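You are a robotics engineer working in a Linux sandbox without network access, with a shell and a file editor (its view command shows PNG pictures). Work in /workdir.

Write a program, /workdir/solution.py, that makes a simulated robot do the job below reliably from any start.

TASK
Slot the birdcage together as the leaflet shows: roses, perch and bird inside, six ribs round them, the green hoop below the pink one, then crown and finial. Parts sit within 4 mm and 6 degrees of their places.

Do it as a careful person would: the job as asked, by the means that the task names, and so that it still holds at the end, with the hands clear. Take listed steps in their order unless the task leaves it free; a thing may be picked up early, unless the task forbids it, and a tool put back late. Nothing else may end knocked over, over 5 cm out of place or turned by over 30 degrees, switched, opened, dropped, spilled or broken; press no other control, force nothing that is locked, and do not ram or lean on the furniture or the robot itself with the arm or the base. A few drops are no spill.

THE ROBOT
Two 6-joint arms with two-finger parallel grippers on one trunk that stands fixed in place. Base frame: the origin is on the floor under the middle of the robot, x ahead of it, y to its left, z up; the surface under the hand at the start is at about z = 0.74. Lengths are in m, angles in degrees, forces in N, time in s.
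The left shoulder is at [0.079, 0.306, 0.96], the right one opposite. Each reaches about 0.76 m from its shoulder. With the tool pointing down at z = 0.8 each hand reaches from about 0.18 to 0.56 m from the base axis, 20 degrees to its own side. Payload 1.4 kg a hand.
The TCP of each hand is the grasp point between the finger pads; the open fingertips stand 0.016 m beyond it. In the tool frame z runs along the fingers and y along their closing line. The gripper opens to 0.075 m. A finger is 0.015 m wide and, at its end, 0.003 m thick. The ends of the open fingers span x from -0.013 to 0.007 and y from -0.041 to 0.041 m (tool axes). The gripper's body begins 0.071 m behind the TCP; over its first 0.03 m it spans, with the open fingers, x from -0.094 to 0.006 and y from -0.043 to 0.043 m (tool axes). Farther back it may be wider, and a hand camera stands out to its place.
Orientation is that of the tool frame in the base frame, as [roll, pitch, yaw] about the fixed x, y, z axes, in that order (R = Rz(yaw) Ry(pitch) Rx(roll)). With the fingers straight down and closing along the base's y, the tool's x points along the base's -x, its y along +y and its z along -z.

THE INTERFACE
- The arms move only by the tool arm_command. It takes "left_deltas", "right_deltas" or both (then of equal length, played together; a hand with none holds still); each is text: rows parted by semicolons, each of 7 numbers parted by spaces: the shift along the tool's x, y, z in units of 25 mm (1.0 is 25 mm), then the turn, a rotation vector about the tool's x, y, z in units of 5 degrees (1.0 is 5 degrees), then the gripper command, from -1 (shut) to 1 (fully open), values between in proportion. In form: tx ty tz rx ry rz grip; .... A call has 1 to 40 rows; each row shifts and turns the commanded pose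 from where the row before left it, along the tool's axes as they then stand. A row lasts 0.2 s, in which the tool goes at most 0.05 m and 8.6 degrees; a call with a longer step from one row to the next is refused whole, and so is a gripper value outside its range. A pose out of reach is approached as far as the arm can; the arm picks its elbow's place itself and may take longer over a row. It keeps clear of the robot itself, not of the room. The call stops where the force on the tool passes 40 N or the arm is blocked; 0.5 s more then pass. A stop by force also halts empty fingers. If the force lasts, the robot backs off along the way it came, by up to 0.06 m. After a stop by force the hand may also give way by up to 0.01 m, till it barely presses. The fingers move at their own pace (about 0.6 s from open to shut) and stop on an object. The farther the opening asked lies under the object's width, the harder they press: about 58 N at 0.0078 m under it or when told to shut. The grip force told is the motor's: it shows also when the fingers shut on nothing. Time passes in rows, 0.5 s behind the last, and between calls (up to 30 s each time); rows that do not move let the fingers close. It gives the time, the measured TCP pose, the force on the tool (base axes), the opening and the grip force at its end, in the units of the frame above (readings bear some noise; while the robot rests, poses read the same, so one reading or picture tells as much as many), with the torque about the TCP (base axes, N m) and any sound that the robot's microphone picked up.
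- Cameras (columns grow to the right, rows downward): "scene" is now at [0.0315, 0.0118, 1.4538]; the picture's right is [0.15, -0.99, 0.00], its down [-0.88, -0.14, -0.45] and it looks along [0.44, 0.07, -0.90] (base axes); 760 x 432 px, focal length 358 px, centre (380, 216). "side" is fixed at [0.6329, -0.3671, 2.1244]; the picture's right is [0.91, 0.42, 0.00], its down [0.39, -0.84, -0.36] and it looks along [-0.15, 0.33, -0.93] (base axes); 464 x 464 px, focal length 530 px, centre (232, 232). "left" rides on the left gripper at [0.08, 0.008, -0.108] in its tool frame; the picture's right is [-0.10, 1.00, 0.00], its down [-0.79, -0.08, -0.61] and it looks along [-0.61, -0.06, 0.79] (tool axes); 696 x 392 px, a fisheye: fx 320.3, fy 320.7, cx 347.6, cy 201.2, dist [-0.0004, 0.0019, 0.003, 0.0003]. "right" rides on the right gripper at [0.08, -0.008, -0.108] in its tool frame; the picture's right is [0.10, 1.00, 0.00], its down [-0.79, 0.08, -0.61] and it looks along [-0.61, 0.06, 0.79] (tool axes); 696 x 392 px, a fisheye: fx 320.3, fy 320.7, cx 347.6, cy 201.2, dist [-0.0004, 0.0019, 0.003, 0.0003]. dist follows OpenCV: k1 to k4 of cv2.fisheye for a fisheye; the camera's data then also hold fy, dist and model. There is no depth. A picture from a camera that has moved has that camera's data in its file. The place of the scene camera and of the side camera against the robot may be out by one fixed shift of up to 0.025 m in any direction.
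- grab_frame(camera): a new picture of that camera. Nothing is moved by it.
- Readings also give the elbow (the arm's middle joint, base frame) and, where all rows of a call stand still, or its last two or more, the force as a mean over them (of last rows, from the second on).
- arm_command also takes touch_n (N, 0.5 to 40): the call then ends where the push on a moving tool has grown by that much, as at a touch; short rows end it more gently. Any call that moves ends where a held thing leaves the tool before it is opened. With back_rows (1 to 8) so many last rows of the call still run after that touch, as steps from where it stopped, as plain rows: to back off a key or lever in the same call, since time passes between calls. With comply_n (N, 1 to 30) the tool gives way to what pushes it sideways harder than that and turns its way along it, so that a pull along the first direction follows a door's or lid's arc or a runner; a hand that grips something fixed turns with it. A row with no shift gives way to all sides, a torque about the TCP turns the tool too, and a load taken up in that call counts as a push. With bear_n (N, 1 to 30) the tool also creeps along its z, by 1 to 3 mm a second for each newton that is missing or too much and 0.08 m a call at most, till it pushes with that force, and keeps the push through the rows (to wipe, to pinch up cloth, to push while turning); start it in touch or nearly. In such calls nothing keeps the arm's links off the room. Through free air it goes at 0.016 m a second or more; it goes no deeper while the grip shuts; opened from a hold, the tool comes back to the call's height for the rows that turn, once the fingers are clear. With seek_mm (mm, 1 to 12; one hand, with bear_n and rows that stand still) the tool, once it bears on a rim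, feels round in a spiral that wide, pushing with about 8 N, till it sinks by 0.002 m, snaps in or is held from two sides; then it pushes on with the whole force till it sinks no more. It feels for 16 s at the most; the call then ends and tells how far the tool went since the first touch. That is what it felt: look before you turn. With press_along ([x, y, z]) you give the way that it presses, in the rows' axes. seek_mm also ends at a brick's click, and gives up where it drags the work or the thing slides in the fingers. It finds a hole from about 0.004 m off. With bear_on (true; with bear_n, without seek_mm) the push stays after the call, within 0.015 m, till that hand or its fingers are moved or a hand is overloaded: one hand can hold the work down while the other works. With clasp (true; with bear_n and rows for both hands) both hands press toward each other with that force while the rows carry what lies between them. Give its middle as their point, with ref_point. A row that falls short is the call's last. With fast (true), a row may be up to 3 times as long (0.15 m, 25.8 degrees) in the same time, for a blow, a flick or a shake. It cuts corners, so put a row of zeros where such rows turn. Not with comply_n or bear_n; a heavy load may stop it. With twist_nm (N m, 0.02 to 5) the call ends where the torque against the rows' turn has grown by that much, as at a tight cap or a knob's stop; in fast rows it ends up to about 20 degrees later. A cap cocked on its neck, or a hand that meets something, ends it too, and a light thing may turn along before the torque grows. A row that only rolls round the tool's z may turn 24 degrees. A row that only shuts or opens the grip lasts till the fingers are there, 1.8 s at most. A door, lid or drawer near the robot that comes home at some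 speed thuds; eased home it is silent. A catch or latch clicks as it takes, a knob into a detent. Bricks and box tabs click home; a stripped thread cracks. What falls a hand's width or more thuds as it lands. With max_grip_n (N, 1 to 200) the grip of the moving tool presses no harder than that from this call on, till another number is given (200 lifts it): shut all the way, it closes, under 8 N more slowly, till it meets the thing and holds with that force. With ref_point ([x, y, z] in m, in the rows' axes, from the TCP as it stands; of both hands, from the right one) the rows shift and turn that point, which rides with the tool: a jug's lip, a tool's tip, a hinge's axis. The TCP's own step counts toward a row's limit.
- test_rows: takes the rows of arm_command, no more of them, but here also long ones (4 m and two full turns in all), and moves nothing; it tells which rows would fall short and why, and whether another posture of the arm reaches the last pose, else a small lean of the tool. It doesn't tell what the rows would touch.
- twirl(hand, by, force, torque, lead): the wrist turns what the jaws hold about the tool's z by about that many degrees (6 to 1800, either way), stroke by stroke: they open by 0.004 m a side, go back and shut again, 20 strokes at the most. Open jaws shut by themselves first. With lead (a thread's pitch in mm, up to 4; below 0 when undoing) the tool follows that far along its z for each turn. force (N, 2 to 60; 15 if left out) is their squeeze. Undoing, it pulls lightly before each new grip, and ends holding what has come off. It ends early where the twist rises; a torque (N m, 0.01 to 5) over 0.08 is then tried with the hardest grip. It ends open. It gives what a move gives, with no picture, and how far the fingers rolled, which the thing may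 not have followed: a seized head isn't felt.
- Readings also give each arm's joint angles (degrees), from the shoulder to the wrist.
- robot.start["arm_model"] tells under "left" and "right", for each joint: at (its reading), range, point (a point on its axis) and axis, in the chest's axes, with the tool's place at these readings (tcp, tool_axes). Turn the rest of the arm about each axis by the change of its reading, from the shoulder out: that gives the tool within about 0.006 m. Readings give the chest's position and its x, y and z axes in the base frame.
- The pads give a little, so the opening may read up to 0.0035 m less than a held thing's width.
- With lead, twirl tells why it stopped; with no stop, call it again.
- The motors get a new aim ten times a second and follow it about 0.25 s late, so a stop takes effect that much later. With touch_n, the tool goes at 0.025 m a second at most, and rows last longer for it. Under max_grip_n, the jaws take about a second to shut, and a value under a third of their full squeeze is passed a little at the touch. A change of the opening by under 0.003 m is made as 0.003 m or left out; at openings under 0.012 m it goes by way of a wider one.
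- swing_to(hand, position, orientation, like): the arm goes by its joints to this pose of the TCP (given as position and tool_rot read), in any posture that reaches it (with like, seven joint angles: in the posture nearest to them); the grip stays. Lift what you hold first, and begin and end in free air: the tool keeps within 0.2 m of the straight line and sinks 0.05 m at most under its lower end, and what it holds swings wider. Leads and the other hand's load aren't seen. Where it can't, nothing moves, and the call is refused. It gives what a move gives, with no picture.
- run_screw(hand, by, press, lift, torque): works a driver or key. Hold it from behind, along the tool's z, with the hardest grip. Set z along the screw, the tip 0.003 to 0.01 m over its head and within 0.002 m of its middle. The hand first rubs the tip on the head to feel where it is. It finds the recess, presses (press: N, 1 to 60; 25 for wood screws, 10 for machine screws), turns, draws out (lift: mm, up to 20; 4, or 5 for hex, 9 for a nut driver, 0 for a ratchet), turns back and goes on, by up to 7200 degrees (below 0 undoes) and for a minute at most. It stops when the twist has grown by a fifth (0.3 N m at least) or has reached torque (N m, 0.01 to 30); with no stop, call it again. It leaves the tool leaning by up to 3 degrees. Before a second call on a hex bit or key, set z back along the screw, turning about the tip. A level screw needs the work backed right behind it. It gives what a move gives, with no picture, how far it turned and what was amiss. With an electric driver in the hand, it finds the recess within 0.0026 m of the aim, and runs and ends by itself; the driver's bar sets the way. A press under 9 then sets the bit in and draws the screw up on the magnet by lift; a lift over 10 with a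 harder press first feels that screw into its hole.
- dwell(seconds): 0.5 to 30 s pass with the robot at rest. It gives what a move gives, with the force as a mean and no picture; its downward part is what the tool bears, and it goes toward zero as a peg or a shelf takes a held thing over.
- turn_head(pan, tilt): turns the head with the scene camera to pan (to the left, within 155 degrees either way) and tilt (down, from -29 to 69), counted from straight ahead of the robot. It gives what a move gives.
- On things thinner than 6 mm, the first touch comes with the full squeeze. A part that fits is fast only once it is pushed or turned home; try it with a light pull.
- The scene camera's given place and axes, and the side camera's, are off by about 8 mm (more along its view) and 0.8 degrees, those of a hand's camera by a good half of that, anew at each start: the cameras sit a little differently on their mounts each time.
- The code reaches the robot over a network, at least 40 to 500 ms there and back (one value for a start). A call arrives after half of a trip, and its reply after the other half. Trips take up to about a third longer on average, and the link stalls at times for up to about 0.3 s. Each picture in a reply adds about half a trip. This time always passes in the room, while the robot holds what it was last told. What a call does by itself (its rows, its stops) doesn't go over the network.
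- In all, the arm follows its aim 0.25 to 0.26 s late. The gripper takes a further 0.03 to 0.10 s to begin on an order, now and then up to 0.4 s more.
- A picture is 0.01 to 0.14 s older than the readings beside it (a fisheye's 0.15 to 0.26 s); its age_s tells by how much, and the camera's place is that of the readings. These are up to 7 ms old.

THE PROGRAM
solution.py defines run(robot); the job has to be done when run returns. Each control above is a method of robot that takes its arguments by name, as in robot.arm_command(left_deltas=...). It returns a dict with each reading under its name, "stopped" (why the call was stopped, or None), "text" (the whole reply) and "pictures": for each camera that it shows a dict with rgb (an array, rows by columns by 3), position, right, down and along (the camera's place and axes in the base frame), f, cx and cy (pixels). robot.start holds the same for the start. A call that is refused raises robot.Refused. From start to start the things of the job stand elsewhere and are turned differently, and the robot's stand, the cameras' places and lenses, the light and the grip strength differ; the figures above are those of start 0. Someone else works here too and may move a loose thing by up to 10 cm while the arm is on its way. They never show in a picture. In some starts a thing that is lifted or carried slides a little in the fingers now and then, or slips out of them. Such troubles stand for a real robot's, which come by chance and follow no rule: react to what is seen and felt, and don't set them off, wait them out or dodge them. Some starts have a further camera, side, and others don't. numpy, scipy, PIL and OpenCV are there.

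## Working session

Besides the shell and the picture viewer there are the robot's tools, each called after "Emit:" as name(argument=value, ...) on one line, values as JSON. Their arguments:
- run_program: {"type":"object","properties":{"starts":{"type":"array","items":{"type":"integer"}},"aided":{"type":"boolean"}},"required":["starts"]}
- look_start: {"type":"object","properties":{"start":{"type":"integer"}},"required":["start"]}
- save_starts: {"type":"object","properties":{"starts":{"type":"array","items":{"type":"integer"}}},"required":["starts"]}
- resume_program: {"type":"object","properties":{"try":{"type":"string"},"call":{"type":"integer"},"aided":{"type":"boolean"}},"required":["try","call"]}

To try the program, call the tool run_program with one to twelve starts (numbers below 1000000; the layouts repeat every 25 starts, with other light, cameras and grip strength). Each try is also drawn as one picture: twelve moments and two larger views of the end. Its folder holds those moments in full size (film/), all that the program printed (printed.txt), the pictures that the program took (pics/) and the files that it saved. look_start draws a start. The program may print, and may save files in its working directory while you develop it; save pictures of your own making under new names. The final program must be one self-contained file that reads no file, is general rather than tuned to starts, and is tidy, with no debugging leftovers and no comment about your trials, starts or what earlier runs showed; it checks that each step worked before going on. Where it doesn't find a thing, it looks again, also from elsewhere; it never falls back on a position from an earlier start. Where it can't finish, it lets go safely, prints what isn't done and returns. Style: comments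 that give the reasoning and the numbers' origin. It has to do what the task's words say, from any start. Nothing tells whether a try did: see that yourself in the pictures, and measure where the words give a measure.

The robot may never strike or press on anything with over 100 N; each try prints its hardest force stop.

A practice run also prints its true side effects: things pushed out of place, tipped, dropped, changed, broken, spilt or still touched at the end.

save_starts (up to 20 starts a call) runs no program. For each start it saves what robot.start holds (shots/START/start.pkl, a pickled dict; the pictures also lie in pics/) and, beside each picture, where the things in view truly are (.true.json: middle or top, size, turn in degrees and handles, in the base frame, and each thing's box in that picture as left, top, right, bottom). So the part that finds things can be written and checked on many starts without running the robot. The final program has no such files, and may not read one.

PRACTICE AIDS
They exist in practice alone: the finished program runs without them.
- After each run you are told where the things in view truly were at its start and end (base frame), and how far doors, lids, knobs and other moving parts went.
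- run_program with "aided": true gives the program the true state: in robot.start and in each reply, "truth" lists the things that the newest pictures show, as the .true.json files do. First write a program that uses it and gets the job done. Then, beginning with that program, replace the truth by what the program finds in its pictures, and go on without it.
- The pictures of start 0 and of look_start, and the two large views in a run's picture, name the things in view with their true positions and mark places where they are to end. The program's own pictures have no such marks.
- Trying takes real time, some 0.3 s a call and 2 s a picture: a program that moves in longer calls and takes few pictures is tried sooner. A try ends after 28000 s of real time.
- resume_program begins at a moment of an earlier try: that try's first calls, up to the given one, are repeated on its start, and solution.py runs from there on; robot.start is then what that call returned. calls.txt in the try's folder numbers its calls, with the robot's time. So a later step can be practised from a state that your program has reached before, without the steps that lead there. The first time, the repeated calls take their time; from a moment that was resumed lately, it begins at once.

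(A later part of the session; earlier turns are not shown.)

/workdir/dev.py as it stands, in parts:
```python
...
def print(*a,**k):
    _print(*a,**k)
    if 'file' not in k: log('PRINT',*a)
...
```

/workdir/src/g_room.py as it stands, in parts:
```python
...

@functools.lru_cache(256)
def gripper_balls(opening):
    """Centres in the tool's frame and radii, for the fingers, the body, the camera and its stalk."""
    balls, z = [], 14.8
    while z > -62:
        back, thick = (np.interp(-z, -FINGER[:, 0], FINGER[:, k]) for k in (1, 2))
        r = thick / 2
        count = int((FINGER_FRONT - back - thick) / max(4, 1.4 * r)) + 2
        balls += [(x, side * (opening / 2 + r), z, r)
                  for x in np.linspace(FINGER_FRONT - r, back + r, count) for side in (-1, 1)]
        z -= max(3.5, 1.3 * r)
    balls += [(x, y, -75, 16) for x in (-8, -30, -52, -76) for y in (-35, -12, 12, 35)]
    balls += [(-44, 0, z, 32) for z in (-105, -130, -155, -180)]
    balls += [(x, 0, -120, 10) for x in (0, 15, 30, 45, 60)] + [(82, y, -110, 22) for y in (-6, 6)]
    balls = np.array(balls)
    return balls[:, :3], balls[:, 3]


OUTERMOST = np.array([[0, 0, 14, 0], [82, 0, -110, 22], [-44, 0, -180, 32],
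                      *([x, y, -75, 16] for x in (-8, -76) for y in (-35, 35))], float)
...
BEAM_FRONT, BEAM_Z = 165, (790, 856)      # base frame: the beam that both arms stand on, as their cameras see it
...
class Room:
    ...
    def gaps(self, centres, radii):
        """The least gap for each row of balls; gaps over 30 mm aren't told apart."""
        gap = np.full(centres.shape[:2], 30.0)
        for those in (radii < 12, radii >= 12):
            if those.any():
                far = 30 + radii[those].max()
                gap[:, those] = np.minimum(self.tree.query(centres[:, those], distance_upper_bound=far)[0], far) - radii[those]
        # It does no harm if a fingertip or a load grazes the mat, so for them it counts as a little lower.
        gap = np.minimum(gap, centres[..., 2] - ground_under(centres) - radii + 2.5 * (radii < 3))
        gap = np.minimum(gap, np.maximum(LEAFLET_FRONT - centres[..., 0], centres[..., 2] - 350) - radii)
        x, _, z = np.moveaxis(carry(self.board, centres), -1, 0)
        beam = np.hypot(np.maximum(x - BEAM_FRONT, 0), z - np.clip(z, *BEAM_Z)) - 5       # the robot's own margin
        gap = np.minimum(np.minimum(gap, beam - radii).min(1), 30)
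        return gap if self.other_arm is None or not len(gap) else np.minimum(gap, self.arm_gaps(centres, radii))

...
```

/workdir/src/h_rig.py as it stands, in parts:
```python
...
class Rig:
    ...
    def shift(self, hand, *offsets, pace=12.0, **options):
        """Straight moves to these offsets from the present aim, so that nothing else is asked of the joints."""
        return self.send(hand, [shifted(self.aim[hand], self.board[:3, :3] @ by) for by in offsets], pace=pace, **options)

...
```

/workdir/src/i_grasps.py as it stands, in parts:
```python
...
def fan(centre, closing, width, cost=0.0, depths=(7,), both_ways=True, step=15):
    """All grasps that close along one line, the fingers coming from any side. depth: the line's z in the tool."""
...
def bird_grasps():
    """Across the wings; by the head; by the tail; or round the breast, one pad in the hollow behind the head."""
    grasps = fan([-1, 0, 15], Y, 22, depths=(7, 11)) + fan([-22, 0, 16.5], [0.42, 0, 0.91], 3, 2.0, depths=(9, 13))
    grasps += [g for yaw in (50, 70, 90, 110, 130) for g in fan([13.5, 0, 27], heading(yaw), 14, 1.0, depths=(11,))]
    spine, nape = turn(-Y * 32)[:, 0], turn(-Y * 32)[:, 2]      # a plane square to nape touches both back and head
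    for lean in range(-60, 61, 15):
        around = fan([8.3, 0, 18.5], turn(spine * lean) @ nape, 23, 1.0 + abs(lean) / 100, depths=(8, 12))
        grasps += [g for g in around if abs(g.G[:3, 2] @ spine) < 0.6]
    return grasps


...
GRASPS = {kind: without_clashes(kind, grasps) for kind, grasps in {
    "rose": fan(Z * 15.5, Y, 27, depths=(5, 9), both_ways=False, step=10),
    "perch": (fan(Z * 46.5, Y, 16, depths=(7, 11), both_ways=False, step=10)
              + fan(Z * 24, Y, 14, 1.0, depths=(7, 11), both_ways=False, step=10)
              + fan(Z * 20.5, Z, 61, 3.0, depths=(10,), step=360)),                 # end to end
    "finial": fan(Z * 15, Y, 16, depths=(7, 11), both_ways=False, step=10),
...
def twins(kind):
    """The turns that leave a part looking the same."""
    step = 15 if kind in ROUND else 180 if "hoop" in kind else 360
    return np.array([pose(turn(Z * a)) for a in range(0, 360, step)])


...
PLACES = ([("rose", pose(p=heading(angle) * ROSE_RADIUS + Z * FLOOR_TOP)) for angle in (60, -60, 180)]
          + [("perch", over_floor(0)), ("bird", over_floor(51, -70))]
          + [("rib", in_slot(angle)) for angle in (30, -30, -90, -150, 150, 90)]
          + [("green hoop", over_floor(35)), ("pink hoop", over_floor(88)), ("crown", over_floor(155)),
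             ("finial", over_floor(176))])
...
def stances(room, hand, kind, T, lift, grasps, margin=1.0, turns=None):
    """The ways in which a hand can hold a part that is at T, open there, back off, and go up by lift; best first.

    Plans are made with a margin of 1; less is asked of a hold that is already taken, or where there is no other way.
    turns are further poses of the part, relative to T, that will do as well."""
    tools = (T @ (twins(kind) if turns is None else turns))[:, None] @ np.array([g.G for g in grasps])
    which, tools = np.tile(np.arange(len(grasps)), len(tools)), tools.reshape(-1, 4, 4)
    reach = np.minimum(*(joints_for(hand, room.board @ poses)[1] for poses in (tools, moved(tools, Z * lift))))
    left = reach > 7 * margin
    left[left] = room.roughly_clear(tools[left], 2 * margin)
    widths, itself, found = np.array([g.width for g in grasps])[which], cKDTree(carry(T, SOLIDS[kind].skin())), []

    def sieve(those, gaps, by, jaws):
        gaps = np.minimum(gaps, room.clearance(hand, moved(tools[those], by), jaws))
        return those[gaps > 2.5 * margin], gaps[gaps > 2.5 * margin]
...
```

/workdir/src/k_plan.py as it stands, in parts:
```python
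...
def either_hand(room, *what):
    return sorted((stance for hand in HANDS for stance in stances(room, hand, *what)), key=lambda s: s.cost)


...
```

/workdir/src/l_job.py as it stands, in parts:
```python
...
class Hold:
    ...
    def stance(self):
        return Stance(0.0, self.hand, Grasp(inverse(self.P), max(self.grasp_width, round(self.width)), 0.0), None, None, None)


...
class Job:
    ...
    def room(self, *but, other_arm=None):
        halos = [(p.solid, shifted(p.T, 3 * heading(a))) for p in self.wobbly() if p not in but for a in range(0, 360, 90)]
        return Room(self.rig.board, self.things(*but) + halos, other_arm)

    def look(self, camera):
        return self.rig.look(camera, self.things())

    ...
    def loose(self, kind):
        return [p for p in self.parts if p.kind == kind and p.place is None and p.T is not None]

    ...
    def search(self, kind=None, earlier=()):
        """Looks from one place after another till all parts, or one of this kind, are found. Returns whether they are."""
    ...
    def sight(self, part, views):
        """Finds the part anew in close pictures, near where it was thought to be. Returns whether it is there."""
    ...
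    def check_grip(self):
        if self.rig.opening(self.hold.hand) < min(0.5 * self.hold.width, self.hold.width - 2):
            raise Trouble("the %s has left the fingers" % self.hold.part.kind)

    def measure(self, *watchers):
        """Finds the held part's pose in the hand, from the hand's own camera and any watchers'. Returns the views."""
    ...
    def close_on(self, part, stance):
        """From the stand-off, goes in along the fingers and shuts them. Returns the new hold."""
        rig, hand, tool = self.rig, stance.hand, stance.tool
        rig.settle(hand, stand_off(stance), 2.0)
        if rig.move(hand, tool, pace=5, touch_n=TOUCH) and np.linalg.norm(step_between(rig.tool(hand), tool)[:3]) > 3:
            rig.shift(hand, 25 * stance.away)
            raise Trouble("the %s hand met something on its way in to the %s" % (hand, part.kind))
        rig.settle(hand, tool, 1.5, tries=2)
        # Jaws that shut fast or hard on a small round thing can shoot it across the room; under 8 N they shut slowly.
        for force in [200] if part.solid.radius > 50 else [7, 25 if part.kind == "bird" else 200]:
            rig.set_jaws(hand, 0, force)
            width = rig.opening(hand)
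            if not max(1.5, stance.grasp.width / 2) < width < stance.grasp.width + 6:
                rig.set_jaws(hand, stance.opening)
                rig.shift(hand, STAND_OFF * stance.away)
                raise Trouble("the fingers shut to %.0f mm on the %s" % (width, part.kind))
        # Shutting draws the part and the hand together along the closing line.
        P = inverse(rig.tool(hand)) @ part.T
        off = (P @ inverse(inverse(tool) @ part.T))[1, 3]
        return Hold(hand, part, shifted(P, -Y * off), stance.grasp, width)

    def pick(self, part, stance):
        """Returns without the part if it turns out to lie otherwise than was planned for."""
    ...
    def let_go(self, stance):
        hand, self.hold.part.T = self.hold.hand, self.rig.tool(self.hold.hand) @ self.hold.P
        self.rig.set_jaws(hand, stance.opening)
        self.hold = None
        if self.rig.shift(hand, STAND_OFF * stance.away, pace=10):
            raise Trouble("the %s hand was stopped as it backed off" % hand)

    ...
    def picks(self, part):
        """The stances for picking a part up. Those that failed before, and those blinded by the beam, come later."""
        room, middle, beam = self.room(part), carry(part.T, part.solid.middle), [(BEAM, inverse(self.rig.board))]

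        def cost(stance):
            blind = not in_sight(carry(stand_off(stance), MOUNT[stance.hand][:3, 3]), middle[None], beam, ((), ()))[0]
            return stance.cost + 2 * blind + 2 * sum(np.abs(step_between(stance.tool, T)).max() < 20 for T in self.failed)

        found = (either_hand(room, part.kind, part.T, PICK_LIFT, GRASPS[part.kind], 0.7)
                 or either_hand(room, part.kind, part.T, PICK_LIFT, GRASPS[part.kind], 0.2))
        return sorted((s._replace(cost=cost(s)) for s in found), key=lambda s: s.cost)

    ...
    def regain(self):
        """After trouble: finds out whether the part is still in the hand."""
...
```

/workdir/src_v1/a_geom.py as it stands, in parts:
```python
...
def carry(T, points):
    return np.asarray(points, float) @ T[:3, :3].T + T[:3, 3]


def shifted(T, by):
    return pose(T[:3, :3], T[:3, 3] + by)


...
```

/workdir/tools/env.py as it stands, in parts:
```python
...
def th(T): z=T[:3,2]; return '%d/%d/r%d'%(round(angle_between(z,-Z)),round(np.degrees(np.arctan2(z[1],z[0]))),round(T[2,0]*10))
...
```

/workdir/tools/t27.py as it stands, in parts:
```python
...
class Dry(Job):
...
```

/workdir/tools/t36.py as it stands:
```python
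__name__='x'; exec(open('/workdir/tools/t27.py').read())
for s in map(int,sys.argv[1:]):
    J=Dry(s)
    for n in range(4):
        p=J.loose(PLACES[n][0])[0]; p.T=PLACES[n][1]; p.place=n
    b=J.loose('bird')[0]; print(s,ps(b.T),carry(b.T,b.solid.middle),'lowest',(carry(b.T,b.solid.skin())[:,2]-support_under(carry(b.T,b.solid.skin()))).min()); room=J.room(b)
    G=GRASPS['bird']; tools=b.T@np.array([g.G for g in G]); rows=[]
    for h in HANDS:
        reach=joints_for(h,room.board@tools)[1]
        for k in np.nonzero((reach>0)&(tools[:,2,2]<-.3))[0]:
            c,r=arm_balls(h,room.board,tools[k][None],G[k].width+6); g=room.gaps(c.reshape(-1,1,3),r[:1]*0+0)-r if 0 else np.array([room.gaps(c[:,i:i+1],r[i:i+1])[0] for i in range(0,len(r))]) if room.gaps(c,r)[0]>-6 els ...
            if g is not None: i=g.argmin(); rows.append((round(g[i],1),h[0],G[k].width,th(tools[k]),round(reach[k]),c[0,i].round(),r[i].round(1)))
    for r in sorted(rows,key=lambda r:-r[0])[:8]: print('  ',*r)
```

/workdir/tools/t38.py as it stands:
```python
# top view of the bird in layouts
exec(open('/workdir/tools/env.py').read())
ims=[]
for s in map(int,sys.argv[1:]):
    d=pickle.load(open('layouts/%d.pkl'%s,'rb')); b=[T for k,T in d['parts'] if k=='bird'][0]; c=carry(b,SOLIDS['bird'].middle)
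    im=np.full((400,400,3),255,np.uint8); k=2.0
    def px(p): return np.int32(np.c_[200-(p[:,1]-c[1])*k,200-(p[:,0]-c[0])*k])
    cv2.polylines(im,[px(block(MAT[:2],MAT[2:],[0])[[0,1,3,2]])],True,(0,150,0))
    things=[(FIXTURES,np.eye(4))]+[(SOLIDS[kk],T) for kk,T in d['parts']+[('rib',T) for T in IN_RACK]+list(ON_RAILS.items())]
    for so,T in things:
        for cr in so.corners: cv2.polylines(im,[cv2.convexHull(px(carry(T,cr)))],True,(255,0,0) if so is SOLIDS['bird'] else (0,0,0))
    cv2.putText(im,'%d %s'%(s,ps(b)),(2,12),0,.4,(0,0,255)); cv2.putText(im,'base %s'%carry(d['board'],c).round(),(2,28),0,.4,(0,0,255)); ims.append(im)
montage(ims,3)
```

```bash
cd /workdir; python - <<'E'
p='src/l_job.py'; s=open(p).read()
s=s.replace("if not max(1.5, stance.grasp.width / 2) < width < stance.grasp.width + 6:","if not stance.grasp.width / 2 - 0.5 < width < stance.grasp.width + 6:")
s=s.replace("< min(0.5 * self.hold.width, self.hold.width - 2):","< self.hold.width / 2:")
open(p,'w').write(s)
p='src/i_grasps.py'; s=open(p).read()
s=s.replace('''    """Across the wings; by the head; by the tail; or round the breast, one pad in the hollow behind the head."""
    grasps = fan([-1, 0, 15], Y, 22, depths=(7, 11)) + fan([-22, 0, 16.5], [0.42, 0, 0.91], 3, 2.0, depths=(9, 13))
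''','''    """Across the wings; by the tail; from the peg's tip to the back; from beak to tail; by the head; or round the
    breast, one pad in the hollow behind the head."""
    grasps = fan([-1, 0, 15], Y, 22, depths=(7, 11)) + fan([-22, 0, 16.5], [0.42, 0, 0.91], 2, 1.5, depths=(9, 13))
    grasps += fan([-2, 0, 8.5], [-0.15, 0, 1], 34, 2.0, depths=(8, 12)) + fan([0, 0, 22], [1, 0, 0.15], 53, 3.0, depths=(8, 12))
''')
s=s.replace('''    tools = (T @ (twins(kind) if turns is None else turns))[:, None] @ np.array([g.G for g in grasps])
''','''    if not grasps:
        return []
    tools = (T @ (twins(kind) if turns is None else turns))[:, None] @ np.array([g.G for g in grasps])
''')
open(p,'w').write(s)
p='src/g_room.py'; s=open(p).read()
s=s.replace('''        beam = np.hypot(np.maximum(x - BEAM_FRONT, 0), z - np.clip(z, *BEAM_Z)) - 5       # the robot's own margin
''','''        # The robot refuses to bring a gripper's body within some 13 mm of the beam; the cameras' balls are ample as it is.
        beam = np.hypot(np.maximum(x - BEAM_FRONT, 0), z - np.clip(z, *BEAM_Z)) - np.where(radii == CAMERA_RADIUS, -5, 13)
''')
s=s.replace("[(82, y, -110, 22) for y in (-6, 6)]","[(82, y, -110, CAMERA_RADIUS) for y in (-6, 6)]").replace("[82, 0, -110, 22]","[82, 0, -110, CAMERA_RADIUS]")
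s=s.replace('''@functools.lru_cache(256)
def gripper_balls''','''CAMERA_RADIUS = 22


@functools.lru_cache(256)
def gripper_balls''')
open(p,'w').write(s)
E
export OMP_NUM_THREADS=1 OPENBLAS_NUM_THREADS=1
cat > tools/t39.py <<'E'
__name__='x'; exec(open('/workdir/tools/t27.py').read())
print(collections.Counter(g.width for g in GRASPS['bird']))
for s in map(int,sys.argv[1:]):
    J=Dry(s); b=J.loose('bird')[0]
    for n in range(4):
        p=J.loose(PLACES[n][0])[0]; p.T=PLACES[n][1]; p.place=n
    picks=J.picks(b); best={}
    for p in picks: best.setdefault(p.grasp.width,p)
    print(s,' | '.join('w%d %s %s o%d c%.1f'%(w,p.hand[0],th(p.tool),p.opening,p.cost) for w,p in best.items()))
E
python tools/t39.py $(seq 0 24)
```

```text
Counter({23: 291, 22: 96, 53: 96, 34: 63, 14: 59, 2: 36})
0 w23 r 2/-133/r0 o41 c2.5 | w53 r 2/174/r0 o71 c3.7 | w34 r 15/88/r0 o52 c3.8
1 w23 r 2/-79/r0 o41 c2.5 | w2 r 39/95/r-6 o20 c3.6 | w34 r 15/142/r0 o52 c3.8 | w53 l 45/-48/r-7 o59 c8.5
2 w2 r 16/-116/r-1 o20 c3.0 | w34 r 19/136/r-2 o40 c7.3 | w53 r 2/-88/r0 o59 c9.2
3 w2 l 24/-18/r-1 o20 c3.3 | w23 l 22/-13/r-4 o41 c4.1 | w34 l 26/-54/r-1 o40 c8.2 | w53 l 11/-43/r-2 o59 c8.4
4 w22 r 0/110/r0 o40 c1.6 | w14 r 0/90/r0 o32 c1.8 | w23 l 50/-110/r-6 o41 c2.9 | w53 r 9/-70/r0 o71 c3.0
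5 w2 r 26/146/r2 o20 c3.9 | w53 r 6/-83/r1 o71 c6.8
6 w2 r 14/155/r2 o20 c3.5
7 w23 r 16/-47/r-3 o41 c2.7 | w2 r 15/-114/r1 o20 c2.9 | w53 r 2/-28/r0 o71 c3.7 | w34 r 15/-114/r0 o52 c3.8
8 w23 r 22/106/r2 o41 c3.7
9 w23 l 24/-10/r-4 o41 c4.3 | w2 l 26/124/r2 o20 c4.8 | w53 l 6/-105/r-1 o71 c4.9
10 w2 r 16/51/r-1 o20 c2.9 | w53 l 2/79/r0 o71 c3.7 | w23 r 16/60/r-3 o41 c4.5 | w34 l 19/-57/r-2 o52 c4.6
11 w53 l 14/-158/r2 o71 c4.5 | w23 r 27/169/r0 o29 c7.7
12 w23 r 2/-88/r0 o41 c2.5 | w2 r 15/133/r1 o20 c2.9 | w53 r 2/-141/r0 o71 c3.7 | w34 r 15/133/r0 o52 c3.8
13 w23 r 15/93/r-3 o41 c2.7 | w2 l 16/-80/r-1 o20 c2.9 | w53 l 2/-52/r0 o71 c3.7 | w34 l 15/-138/r0 o52 c3.8
14 w34 r 2/-100/r0 o44 c6.7
15 w34 l 1/-73/r0 o52 c2.8 | w23 r 1/-73/r0 o41 c3.3 | w53 r 1/-73/r0 o71 c4.6
16 w23 r 16/-174/r3 o41 c3.0
17 w53 l 45/-9/r-7 o59 c8.9
18 w23 r 2/-126/r0 o41 c2.5 | w2 r 39/48/r-6 o20 c3.6 | w53 r 2/-179/r0 o71 c3.7 | w34 r 15/95/r0 o52 c3.8
19 w23 r 2/-72/r0 o41 c2.5 | w53 r 2/-125/r0 o71 c3.7 | w2 r 39/102/r-6 o20 c3.7 | w34 r 15/149/r0 o52 c3.8
20 w22 r 0/110/r0 o40 c1.6 | w14 r 0/90/r0 o32 c1.8 | w23 l 38/-123/r-5 o41 c2.8 | w53 l 9/-70/r0 o71 c3.0 | w2 l 69/-102/r-2 o20 c5.8
21 w23 r 15/144/r3 o41 c4.2
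22 w53 r 2/167/r0 o71 c3.3 | w23 r 15/-76/r-3 o29 c8.1
23 
24 w23 l 13/-24/r1 o41 c3.3 | w2 r 13/-24/r1 o20 c3.3 | w34 l 13/-24/r0 o52 c3.5 | w53 r 3/106/r0 o71 c5.3
```

```bash
cd /workdir; export OMP_NUM_THREADS=1; python tools/t36.py 23 8 21; python tools/t38.py 23 8 21 16 6 5; cat > exp.py <<'E'
def run(robot):
    J=Job(robot); rig=J.rig; J.search(earlier=rig.first_views)
    b=J.loose('bird')[0]
    order={13:(2,53),7:(34,23),14:(34,),17:(53,),22:(53,2),11:(53,),12:(23,34),10:(2,23)}[int(os.getcwd().split('start')[1])]
    for w in order:
        G=[g for g in GRASPS['bird'] if g.width==w]
        log('TEST',w,len(G))
        for _ in range(2):
            try:
                if b.T is None: J.search('bird')
                picks=either_hand(J.room(b),'bird',b.T,30,G,.7) or either_hand(J.room(b),'bird',b.T,30,G,.2)
                if not picks: log('no pick'); break
                J.pick(b,picks[0])
                if not J.hold: continue
                h=J.hold.hand; rig.robot.dwell(seconds=2); J.measure()
                rig.shift(h,-Z*(carry(b.T,b.solid.all_corners)[:,2].min()),pace=4,touch_n=10,pressing=True); J.let_go(picks[0]); J.sight(b,[J.look(h)])
            except Trouble as t: print(t); J.regain()
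            break
E
```

```text
23 [-227.3 -206.8    0.9] tilt 76.0 yaw -27.0 [-233. -218.    4.] lowest -0.6226882678395427
   -0.0 r 23 14/178/r1 31 [-213. -223.   -1.] 1.3
   -3.1 r 23 27/-150/r0 34 [-218. -219.   -4.] 1.3
   -3.5 l 23 31/-120/r-2 50 [-217. -220.   -5.] 1.3
   -3.5 r 23 31/-120/r-2 24 [-217. -220.   -5.] 1.3
   -3.7 r 23 14/178/r1 30 [-215. -222.   -5.] 1.3
   -4.2 r 23 30/179/r-2 30 [-215. -225.   -5.] 1.3
   -4.4 r 23 15/111/r3 21 [-245. -273.   85.] 16.0
   -4.7 r 23 30/179/r2 42 [-164. -270.   25.] 9.2
8 [-212.5   -0.1   21.1] tilt 135.0 yaw 177.0 [-212.    9.   12.] lowest -0.32128393033560343
   5.3 r 23 22/106/r2 47 [-215.   -6.    5.] 1.9
   2.7 r 23 17/-177/r-2 18 [-209.   24.    1.] 1.3
   1.8 r 23 22/106/r2 47 [-217.   -4.    1.] 1.9
   1.4 r 53 46/75/r-7 18 [-181.   16.   10.] 1.3
   1.2 l 53 16/60/r3 21 [-181.   15.   11.] 1.6
   1.1 r 53 31/71/r-5 29 [-181.   16.    9.] 1.3
   1.0 l 2 41/-72/r1 40 [-180.   32.   15.] 2.9
   1.0 r 2 41/-72/r1 16 [-180.   32.   15.] 2.9
21 [-231.7  -64.5   -0.3] tilt 75.0 yaw 3.0 [-231.  -77.    3.] lowest -2.6705138760840215
   3.4 r 23 21/103/r2 28 [-225.  -96.   -4.] 1.3
   2.4 l 23 15/144/r3 5 [-212.  -70.    1.] 1.3
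   2.4 r 23 15/144/r3 41 [-212.  -70.    1.] 1.3
   -0.1 r 23 21/103/r2 28 [-226.  -94.   -7.] 1.3
   -1.1 l 23 14/-149/r1 38 [-211.  -71.   -2.] 1.3
   -1.1 r 23 14/-149/r1 48 [-211.  -71.   -2.] 1.3
   -1.2 l 23 15/144/r3 7 [-214.  -68.   -2.] 1.3
   -1.2 r 23 15/144/r3 40 [-214.  -68.   -2.] 1.3
```

View /workdir/v/a.png

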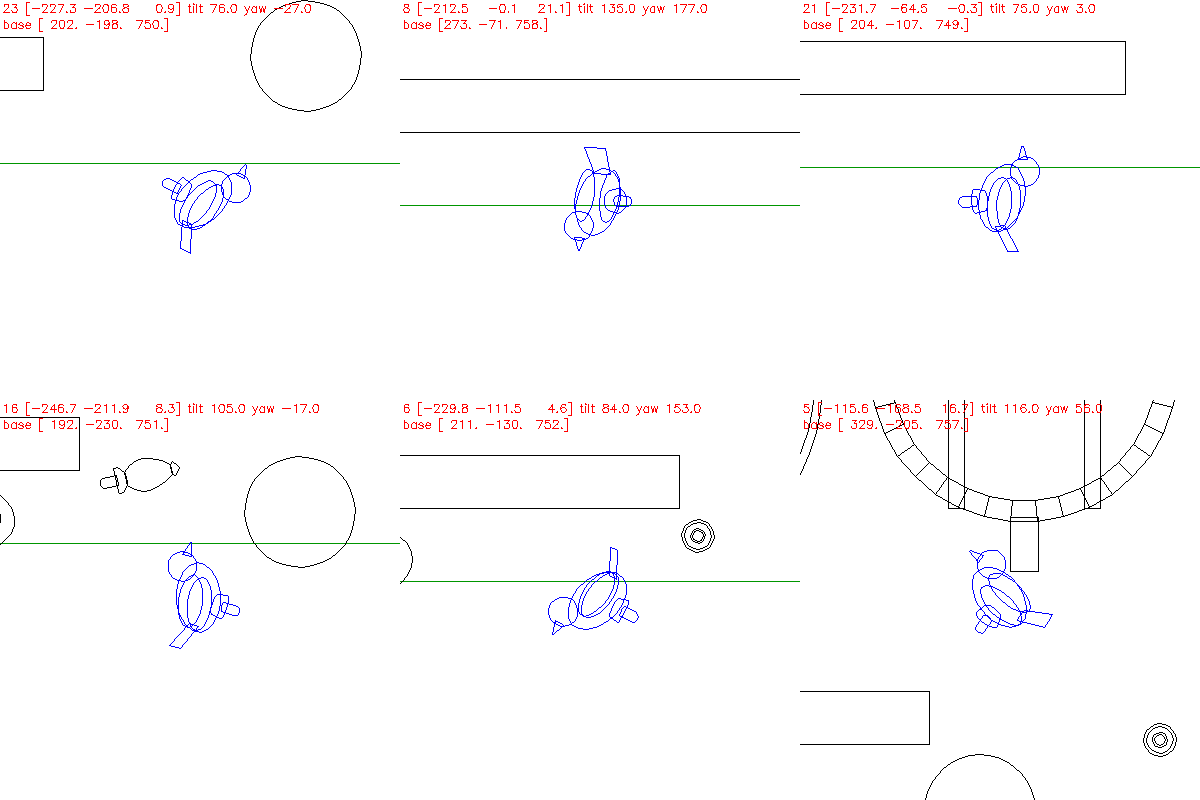

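```bash
cd /workdir; python - <<'E'
p='src/l_job.py'; s=open(p).read()
s=s.replace('''        found = (either_hand(room, part.kind, part.T, PICK_LIFT, GRASPS[part.kind], 0.7)
                 or either_hand(room, part.kind, part.T, PICK_LIFT, GRASPS[part.kind], 0.2))
''','''        # Where room is short, a narrow margin has to do, or a hold 2 mm higher up.
        found = next(filter(None, (either_hand(room, part.kind, shifted(part.T, Z * up), PICK_LIFT, GRASPS[part.kind], margin)
                                   for up, margin in ((0, 0.7), (0, 0.3), (2, 0.3), (2, 0.0)))), [])
''')
open(p,'w').write(s)
E
export OMP_NUM_THREADS=1; python tools/t39.py 23 14 17; free -m
```

```text
Counter({23: 291, 22: 96, 53: 96, 34: 63, 14: 59, 2: 36})
23 w23 r 14/178/r1 o41 c9.5
14 w34 r 2/-100/r0 o44 c6.7
17 w53 l 45/-9/r-7 o59 c8.9
               total        used        free      shared  buff/cache   available
Mem:            3984         362        3553          13         290        3622
Swap:              0           0           0
```

Emit:
run_program(starts=[13,7,14,17,22,11,12,10], aided=true)

```text
start 13: the program ran to its end; ended at 83 s after 32 calls; force stops 0; side effects: none; picture: runs/014_start13/film.png
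truly, at the start (base frame, m): small pink rose middle [0.423, 0.005, 0.762], turned -2.0 degrees; small pink rose middle [0.347, 0.186, 0.762], turned 98.0 degrees; small pink rose middle [0.295, 0.182, 0.762], turned -130.0 degrees; gilt perch middle [0.262, -0.048, 0.751], turned 87.0 degrees; blue wooden bird middle [0.316, 0.133, 0.757], turned 132.0 degrees; white cage rib middle [0.487, 0.245, 0.839], turned 180.0 degrees; white cage rib middle [0.487, 0.199, 0.839], turned 180.0 degrees; white cage rib middle [0.487, 0.153, 0.839], turned 180.0 degrees; white cage rib middle [0.487, 0.107, 0.839], turned 180.0 degrees; white cage rib middle [0.487, 0.061, 0.839], turned 180.0 degrees; white cage rib middle [0.487, 0.015, 0.839], turned 180.0 degrees; green hoop middle [0.495, -0.317, 0.757], turned -90.0 degrees; pink hoop middle [0.495, -0.496, 0.757], turned -90.0 degrees; gilt crown middle [0.284, -0.401, 0.756], turned -31.0 degrees; white finial middle [0.287, -0.115, 0.766], turned -4.0 degrees; teal craft board middle [0.45, -0.13, 0.753], turned -90.0 degrees
truly, at the end (base frame, m): small pink rose middle [0.423, 0.005, 0.762], turned -2.0 degrees; small pink rose middle [0.347, 0.186, 0.762], turned 98.0 degrees; small pink rose middle [0.295, 0.182, 0.762], turned -130.0 degrees; gilt perch middle [0.262, -0.046, 0.751], turned 85.0 degrees; blue wooden bird middle [0.309, 0.129, 0.756], turned 131.0 degrees; white cage rib middle [0.487, 0.245, 0.839], turned 180.0 degrees; white cage rib middle [0.487, 0.199, 0.839], turned 180.0 degrees; white cage rib middle [0.487, 0.153, 0.839], turned 180.0 degrees; white cage rib middle [0.487, 0.107, 0.839], turned 180.0 degrees; white cage rib middle [0.487, 0.061, 0.839], turned 180.0 degrees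; white cage rib middle [0.487, 0.015, 0.839], turned 180.0 degrees; green hoop middle [0.495, -0.317, 0.757], turned -90.0 degrees; pink hoop middle [0.495, -0.496, 0.757], turned -90.0 degrees; gilt crown middle [0.284, -0.401, 0.756], turned -30.0 degrees; white finial middle [0.287, -0.115, 0.766], turned -4.0 degrees; teal craft board middle [0.45, -0.13, 0.753], turned -90.0 degrees

start 7: the program ran to its end; ended at 89 s after 34 calls; force stops 0; side effects: none; picture: runs/014_start7/film.png
truly, at the start (base frame, m): small pink rose middle [0.271, 0.216, 0.762], turned 178.0 degrees; small pink rose middle [0.205, -0.059, 0.749], turned -29.0 degrees; small pink rose middle [0.321, 0.025, 0.762], turned 82.0 degrees; gilt perch middle [0.228, 0.05, 0.755], turned 178.0 degrees; blue wooden bird middle [0.326, -0.382, 0.757], turned 156.0 degrees; white cage rib middle [0.437, 0.245, 0.839], turned 180.0 degrees; white cage rib middle [0.437, 0.199, 0.839], turned 180.0 degrees; white cage rib middle [0.437, 0.153, 0.839], turned 180.0 degrees; white cage rib middle [0.437, 0.107, 0.839], turned 180.0 degrees; white cage rib middle [0.437, 0.061, 0.839], turned 180.0 degrees; white cage rib middle [0.437, 0.015, 0.839], turned 180.0 degrees; green hoop middle [0.445, -0.317, 0.757], turned -90.0 degrees; pink hoop middle [0.445, -0.496, 0.757], turned -90.0 degrees; gilt crown middle [0.229, -0.267, 0.756], turned 40.0 degrees; white finial middle [0.23, -0.127, 0.766], turned -168.0 degrees; teal craft board middle [0.4, -0.13, 0.753], turned -90.0 degrees
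truly, at the end (base frame, m): small pink rose middle [0.271, 0.216, 0.762], turned 178.0 degrees; small pink rose middle [0.205, -0.059, 0.749], turned -29.0 degrees; small pink rose middle [0.321, 0.025, 0.762], turned 82.0 degrees; gilt perch middle [0.228, 0.05, 0.755], turned 178.0 degrees; blue wooden bird middle [0.326, -0.383, 0.757], turned 161.0 degrees; white cage rib middle [0.437, 0.245, 0.839], turned 180.0 degrees; white cage rib middle [0.437, 0.199, 0.839], turned 180.0 degrees; white cage rib middle [0.437, 0.153, 0.839], turned 180.0 degrees; white cage rib middle [0.437, 0.107, 0.839], turned 180.0 degrees; white cage rib middle [0.437, 0.061, 0.839], turned 180.0 degrees; white cage rib middle [0.437, 0.015, 0.839], turned 180.0 degrees; green hoop middle [0.445, -0.317, 0.757], turned -90.0 degrees; pink hoop middle [0.445, -0.496, 0.757], turned -90.0 degrees; gilt crown middle [0.229, -0.267, 0.756], turned 40.0 degrees; white finial middle [0.23, -0.127, 0.766], turned -168.0 degrees; birdcage floor middle [0.435, -0.13, 0.758], turned -90.0 degrees

start 14: the program ran to its end; ended at 21 s after 5 calls; force stops 0; side effects: none; picture: runs/014_start14/film.png
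truly, at the start (base frame, m): small pink rose middle [0.262, 0.174, 0.762], turned 155.0 degrees; small pink rose middle [0.374, 0.045, 0.762], turned -170.0 degrees; small pink rose middle [0.227, -0.072, 0.762], turned -89.0 degrees; gilt perch middle [0.21, -0.003, 0.751], turned 79.0 degrees; blue wooden bird middle [0.238, -0.196, 0.756], turned -10.0 degrees; white cage rib middle [0.436, 0.245, 0.839], turned -180.0 degrees; white cage rib middle [0.436, 0.199, 0.839], turned -180.0 degrees; white cage rib middle [0.436, 0.153, 0.839], turned -180.0 degrees; white cage rib middle [0.436, 0.107, 0.839], turned -180.0 degrees; white cage rib middle [0.436, 0.061, 0.839], turned -180.0 degrees; white cage rib middle [0.436, 0.015, 0.839], turned -180.0 degrees; green hoop middle [0.445, -0.317, 0.757], turned -90.0 degrees; pink hoop middle [0.445, -0.496, 0.757], turned -90.0 degrees; gilt crown middle [0.217, -0.343, 0.756], turned 159.0 degrees; white finial middle [0.297, -0.287, 0.766], turned 29.0 degrees; teal craft board middle [0.4, -0.13, 0.753], turned -90.0 degrees
truly, at the end (base frame, m): small pink rose middle [0.262, 0.174, 0.762], turned 155.0 degrees; small pink rose middle [0.374, 0.045, 0.762], turned -170.0 degrees; small pink rose middle [0.227, -0.072, 0.762], turned -89.0 degrees; gilt perch middle [0.21, -0.003, 0.751], turned 79.0 degrees; blue wooden bird middle [0.238, -0.196, 0.756], turned -10.0 degrees; white cage rib middle [0.436, 0.245, 0.839], turned -180.0 degrees; white cage rib middle [0.436, 0.199, 0.839], turned -180.0 degrees; white cage rib middle [0.436, 0.153, 0.839], turned -180.0 degrees; white cage rib middle [0.436, 0.107, 0.839], turned -180.0 degrees; white cage rib middle [0.436, 0.061, 0.839], turned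 -180.0 degrees; white cage rib middle [0.436, 0.015, 0.839], turned -180.0 degrees; green hoop middle [0.445, -0.317, 0.757], turned -90.0 degrees; pink hoop middle [0.445, -0.496, 0.757], turned -90.0 degrees; gilt crown middle [0.217, -0.343, 0.756], turned 159.0 degrees; white finial middle [0.297, -0.287, 0.766], turned 29.0 degrees; birdcage floor middle [0.435, -0.13, 0.758], turned -90.0 degrees

start 17: the program ran to its end; ended at 23 s after 5 calls; force stops 0; side effects: none; picture: runs/014_start17/film.png
truly, at the start (base frame, m): small pink rose middle [0.28, 0.134, 0.762], turned -135.0 degrees; small pink rose middle [0.307, 0.214, 0.762], turned -35.0 degrees; small pink rose middle [0.272, -0.011, 0.762], turned 123.0 degrees; gilt perch middle [0.37, 0.117, 0.755], turned 87.0 degrees; blue wooden bird middle [0.429, 0.144, 0.757], turned 91.0 degrees; white cage rib middle [0.486, 0.345, 0.839], turned -180.0 degrees; white cage rib middle [0.486, 0.299, 0.839], turned -180.0 degrees; white cage rib middle [0.486, 0.253, 0.839], turned -180.0 degrees; white cage rib middle [0.486, 0.207, 0.839], turned -180.0 degrees; white cage rib middle [0.486, 0.161, 0.839], turned -180.0 degrees; white cage rib middle [0.486, 0.115, 0.839], turned -180.0 degrees; green hoop middle [0.495, -0.217, 0.757], turned -90.0 degrees; pink hoop middle [0.495, -0.396, 0.757], turned -90.0 degrees; gilt crown middle [0.301, -0.215, 0.756], turned 2.0 degrees; white finial middle [0.303, -0.296, 0.766], turned -85.0 degrees; teal craft board middle [0.45, -0.03, 0.753], turned -90.0 degrees
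truly, at the end (base frame, m): small pink rose middle [0.28, 0.134, 0.762], turned -135.0 degrees; small pink rose middle [0.307, 0.214, 0.762], turned -35.0 degrees; small pink rose middle [0.272, -0.011, 0.762], turned 123.0 degrees; gilt perch middle [0.37, 0.117, 0.755], turned 87.0 degrees; blue wooden bird middle [0.429, 0.144, 0.757], turned 91.0 degrees; white cage rib middle [0.486, 0.345, 0.839], turned -180.0 degrees; white cage rib middle [0.486, 0.299, 0.839], turned -180.0 degrees; white cage rib middle [0.486, 0.253, 0.839], turned -180.0 degrees; white cage rib middle [0.486, 0.207, 0.839], turned -180.0 degrees; white cage rib middle [0.486, 0.161, 0.839], turned -180.0 degrees; white cage rib middle [0.486, 0.115, 0.839], turned -180.0 degrees; green hoop middle [0.495, -0.217, 0.757], turned -90.0 degrees; pink hoop middle [0.495, -0.396, 0.757], turned -90.0 degrees; gilt crown middle [0.301, -0.215, 0.756], turned 2.0 degrees; white finial middle [0.303, -0.296, 0.766], turned -85.0 degrees

start 22: the program ran to its end; ended at 57 s after 20 calls; force stops 0; side effects: none; picture: runs/014_start22/film.png
truly, at the start (base frame, m): small pink rose middle [0.212, 0.01, 0.756], turned 9.0 degrees; small pink rose middle [0.325, 0.066, 0.762], turned -129.0 degrees; small pink rose middle [0.238, 0.168, 0.762], turned -32.0 degrees; gilt perch middle [0.312, -0.267, 0.754], turned -171.0 degrees; blue wooden bird middle [0.24, -0.275, 0.756], turned 146.0 degrees; white cage rib middle [0.436, 0.245, 0.839], turned -180.0 degrees; white cage rib middle [0.436, 0.199, 0.839], turned -180.0 degrees; white cage rib middle [0.436, 0.153, 0.839], turned -180.0 degrees; white cage rib middle [0.436, 0.107, 0.839], turned -180.0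 degrees; white cage rib middle [0.436, 0.061, 0.839], turned -180.0 degrees; white cage rib middle [0.436, 0.015, 0.839], turned -180.0 degrees; green hoop middle [0.445, -0.317, 0.757], turned -90.0 degrees; pink hoop middle [0.445, -0.496, 0.757], turned -90.0 degrees; gilt crown middle [0.302, -0.45, 0.756], turned -160.0 degrees; white finial middle [0.311, -0.311, 0.766], turned -79.0 degrees; birdcage floor middle [0.435, -0.13, 0.758], turned -90.0 degrees
truly, at the end (base frame, m): small pink rose middle [0.212, 0.01, 0.756], turned 9.0 degrees; small pink rose middle [0.325, 0.066, 0.762], turned -129.0 degrees; small pink rose middle [0.238, 0.168, 0.762], turned -32.0 degrees; gilt perch middle [0.312, -0.267, 0.755], turned -171.0 degrees; blue wooden bird middle [0.24, -0.275, 0.756], turned 146.0 degrees; white cage rib middle [0.436, 0.245, 0.839], turned -180.0 degrees; white cage rib middle [0.436, 0.199, 0.839], turned -180.0 degrees; white cage rib middle [0.436, 0.153, 0.839], turned -180.0 degrees; white cage rib middle [0.436, 0.107, 0.839], turned -180.0 degrees; white cage rib middle [0.436, 0.061, 0.839], turned -180.0 degrees; white cage rib middle [0.436, 0.015, 0.839], turned -180.0 degrees; green hoop middle [0.445, -0.317, 0.757], turned -90.0 degrees; pink hoop middle [0.445, -0.496, 0.757], turned -90.0 degrees; gilt crown middle [0.302, -0.45, 0.756], turned -160.0 degrees; white finial middle [0.311, -0.311, 0.766], turned -79.0 degrees; teal craft board middle [0.4, -0.13, 0.753], turned -90.0 degrees

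start 11: the program ran to its end; ended at 69 s after 21 calls; force stops 0; side effects: none; picture: runs/014_start11/film.png
truly, at the start (base frame, m): small pink rose middle [0.248, 0.233, 0.755], turned 65.0 degrees; small pink rose middle [0.205, 0.073, 0.749], turned 68.0 degrees; small pink rose middle [0.298, 0.287, 0.762], turned -122.0 degrees; gilt perch middle [0.273, 0.33, 0.755], turned -97.0 degrees; blue wooden bird middle [0.201, -0.045, 0.75], turned -68.0 degrees; white cage rib middle [0.436, 0.395, 0.839], turned -180.0 degrees; white cage rib middle [0.436, 0.349, 0.839], turned -180.0 degrees; white cage rib middle [0.436, 0.303, 0.839], turned -180.0 degrees; white cage rib middle [0.436, 0.257, 0.839], turned -180.0 degrees; white cage rib middle [0.436, 0.211, 0.839], turned -180.0 degrees; white cage rib middle [0.436, 0.165, 0.839], turned -180.0 degrees; green hoop middle [0.445, -0.167, 0.757], turned -90.0 degrees; pink hoop middle [0.445, -0.346, 0.757], turned -90.0 degrees; gilt crown middle [0.244, -0.178, 0.756], turned 28.0 degrees; white finial middle [0.265, -0.25, 0.766], turned 48.0 degrees; teal craft board middle [0.4, 0.02, 0.753], turned -90.0 degrees
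truly, at the end (base frame, m): small pink rose middle [0.248, 0.233, 0.755], turned 65.0 degrees; small pink rose middle [0.205, 0.073, 0.749], turned 68.0 degrees; small pink rose middle [0.298, 0.287, 0.762], turned -122.0 degrees; gilt perch middle [0.273, 0.33, 0.755], turned -97.0 degrees; blue wooden bird middle [0.197, -0.043, 0.749], turned -62.0 degrees; white cage rib middle [0.436, 0.395, 0.839], turned -180.0 degrees; white cage rib middle [0.436, 0.349, 0.839], turned -180.0 degrees; white cage rib middle [0.436, 0.303, 0.839], turned -180.0 degrees; white cage rib middle [0.436, 0.257, 0.839], turned -180.0 degrees; white cage rib middle [0.436, 0.211, 0.839], turned -180.0 degrees; white cage rib middle [0.436, 0.165, 0.839], turned -180.0 degrees; green hoop middle [0.445, -0.167, 0.757], turned -90.0 degrees; pink hoop middle [0.445, -0.346, 0.757], turned -90.0 degrees; gilt crown middle [0.244, -0.178, 0.756], turned 28.0 degrees; white finial middle [0.265, -0.25, 0.766], turned 48.0 degrees; teal craft board middle [0.4, 0.02, 0.753], turned -90.0 degrees

start 12: the program ran to its end; ended at 103 s after 34 calls; force stops 0; side effects: none; picture: runs/014_start12/film.png
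truly, at the start (base frame, m): small pink rose middle [0.349, 0.069, 0.762], turned -106.0 degrees; small pink rose middle [0.274, 0.139, 0.762], turned 143.0 degrees; small pink rose middle [0.227, 0.105, 0.755], turned -115.0 degrees; gilt perch middle [0.292, 0.082, 0.755], turned -107.0 degrees; blue wooden bird middle [0.29, -0.432, 0.757], turned 43.0 degrees; white cage rib middle [0.437, 0.245, 0.839], turned 180.0 degrees; white cage rib middle [0.437, 0.199, 0.839], turned 180.0 degrees; white cage rib middle [0.437, 0.153, 0.839], turned 180.0 degrees; white cage rib middle [0.437, 0.107, 0.839], turned 180.0 degrees; white cage rib middle [0.437, 0.061, 0.839], turned 180.0 degrees; white cage rib middle [0.437, 0.015, 0.839], turned 180.0 degrees; green hoop middle [0.445, -0.317, 0.757], turned -90.0 degrees; pink hoop middle [0.445, -0.496, 0.757], turned -90.0 degrees; gilt crown middle [0.292, -0.309, 0.756], turned -132.0 degrees; white finial middle [0.214, -0.215, 0.76], turned -157.0 degrees; teal craft board middle [0.4, -0.13, 0.753], turned -90.0 degrees
truly, at the end (base frame, m): small pink rose middle [0.349, 0.069, 0.762], turned -106.0 degrees; small pink rose middle [0.274, 0.139, 0.762], turned 143.0 degrees; small pink rose middle [0.227, 0.105, 0.755], turned -115.0 degrees; gilt perch middle [0.292, 0.082, 0.755], turned -107.0 degrees; blue wooden bird middle [0.288, -0.427, 0.756], turned 37.0 degrees; white cage rib middle [0.437, 0.245, 0.839], turned 180.0 degrees; white cage rib middle [0.437, 0.199, 0.839], turned 180.0 degrees; white cage rib middle [0.437, 0.153, 0.839], turned 180.0 degrees; white cage rib middle [0.437, 0.107, 0.839], turned 180.0 degrees; white cage rib middle [0.437, 0.061, 0.839], turned 180.0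 degrees; white cage rib middle [0.436, 0.015, 0.839], turned 180.0 degrees; green hoop middle [0.445, -0.317, 0.757], turned -90.0 degrees; pink hoop middle [0.445, -0.496, 0.757], turned -90.0 degrees; gilt crown middle [0.292, -0.309, 0.756], turned -132.0 degrees; white finial middle [0.214, -0.215, 0.76], turned -157.0 degrees; birdcage floor middle [0.435, -0.13, 0.758], turned -90.0 degrees

start 10: the program ran to its end; ended at 102 s after 34 calls; force stops 0; side effects: none; picture: runs/014_start10/film.png
truly, at the start (base frame, m): small pink rose middle [0.262, 0.138, 0.756], turned 105.0 degrees; small pink rose middle [0.278, 0.062, 0.762], turned 115.0 degrees; small pink rose middle [0.359, 0.166, 0.762], turned 33.0 degrees; gilt perch middle [0.286, 0.228, 0.755], turned -162.0 degrees; blue wooden bird middle [0.364, 0.099, 0.757], turned -97.0 degrees; white cage rib middle [0.487, 0.295, 0.839], turned 180.0 degrees; white cage rib middle [0.487, 0.249, 0.839], turned 180.0 degrees; white cage rib middle [0.487, 0.203, 0.839], turned 180.0 degrees; white cage rib middle [0.487, 0.157, 0.839], turned 180.0 degrees; white cage rib middle [0.487, 0.111, 0.839], turned 180.0 degrees; white cage rib middle [0.487, 0.065, 0.839], turned 180.0 degrees; green hoop middle [0.495, -0.267, 0.757], turned -90.0 degrees; pink hoop middle [0.495, -0.446, 0.757], turned -90.0 degrees; gilt crown middle [0.339, -0.286, 0.756], turned 59.0 degrees; white finial middle [0.25, -0.129, 0.748], turned 56.0 degrees; teal craft board middle [0.45, -0.08, 0.753], turned -90.0 degrees
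truly, at the end (base frame, m): small pink rose middle [0.262, 0.138, 0.756], turned 105.0 degrees; small pink rose middle [0.278, 0.062, 0.762], turned 115.0 degrees; small pink rose middle [0.359, 0.166, 0.762], turned 33.0 degrees; gilt perch middle [0.286, 0.228, 0.755], turned -162.0 degrees; blue wooden bird middle [0.366, 0.099, 0.757], turned -91.0 degrees; white cage rib middle [0.487, 0.295, 0.839], turned 180.0 degrees; white cage rib middle [0.487, 0.249, 0.839], turned 180.0 degrees; white cage rib middle [0.487, 0.203, 0.839], turned 180.0 degrees; white cage rib middle [0.487, 0.157, 0.839], turned 180.0 degrees; white cage rib middle [0.487, 0.111, 0.839], turned 180.0 degrees; white cage rib middle [0.487, 0.065, 0.839], turned 180.0 degrees; green hoop middle [0.495, -0.267, 0.757], turned -90.0 degrees; pink hoop middle [0.495, -0.446, 0.757], turned -90.0 degrees; gilt crown middle [0.339, -0.286, 0.756], turned 59.0 degrees; white finial middle [0.25, -0.129, 0.748], turned 56.0 degrees; teal craft board middle [0.45, -0.08, 0.753], turned -90.0 degrees
```

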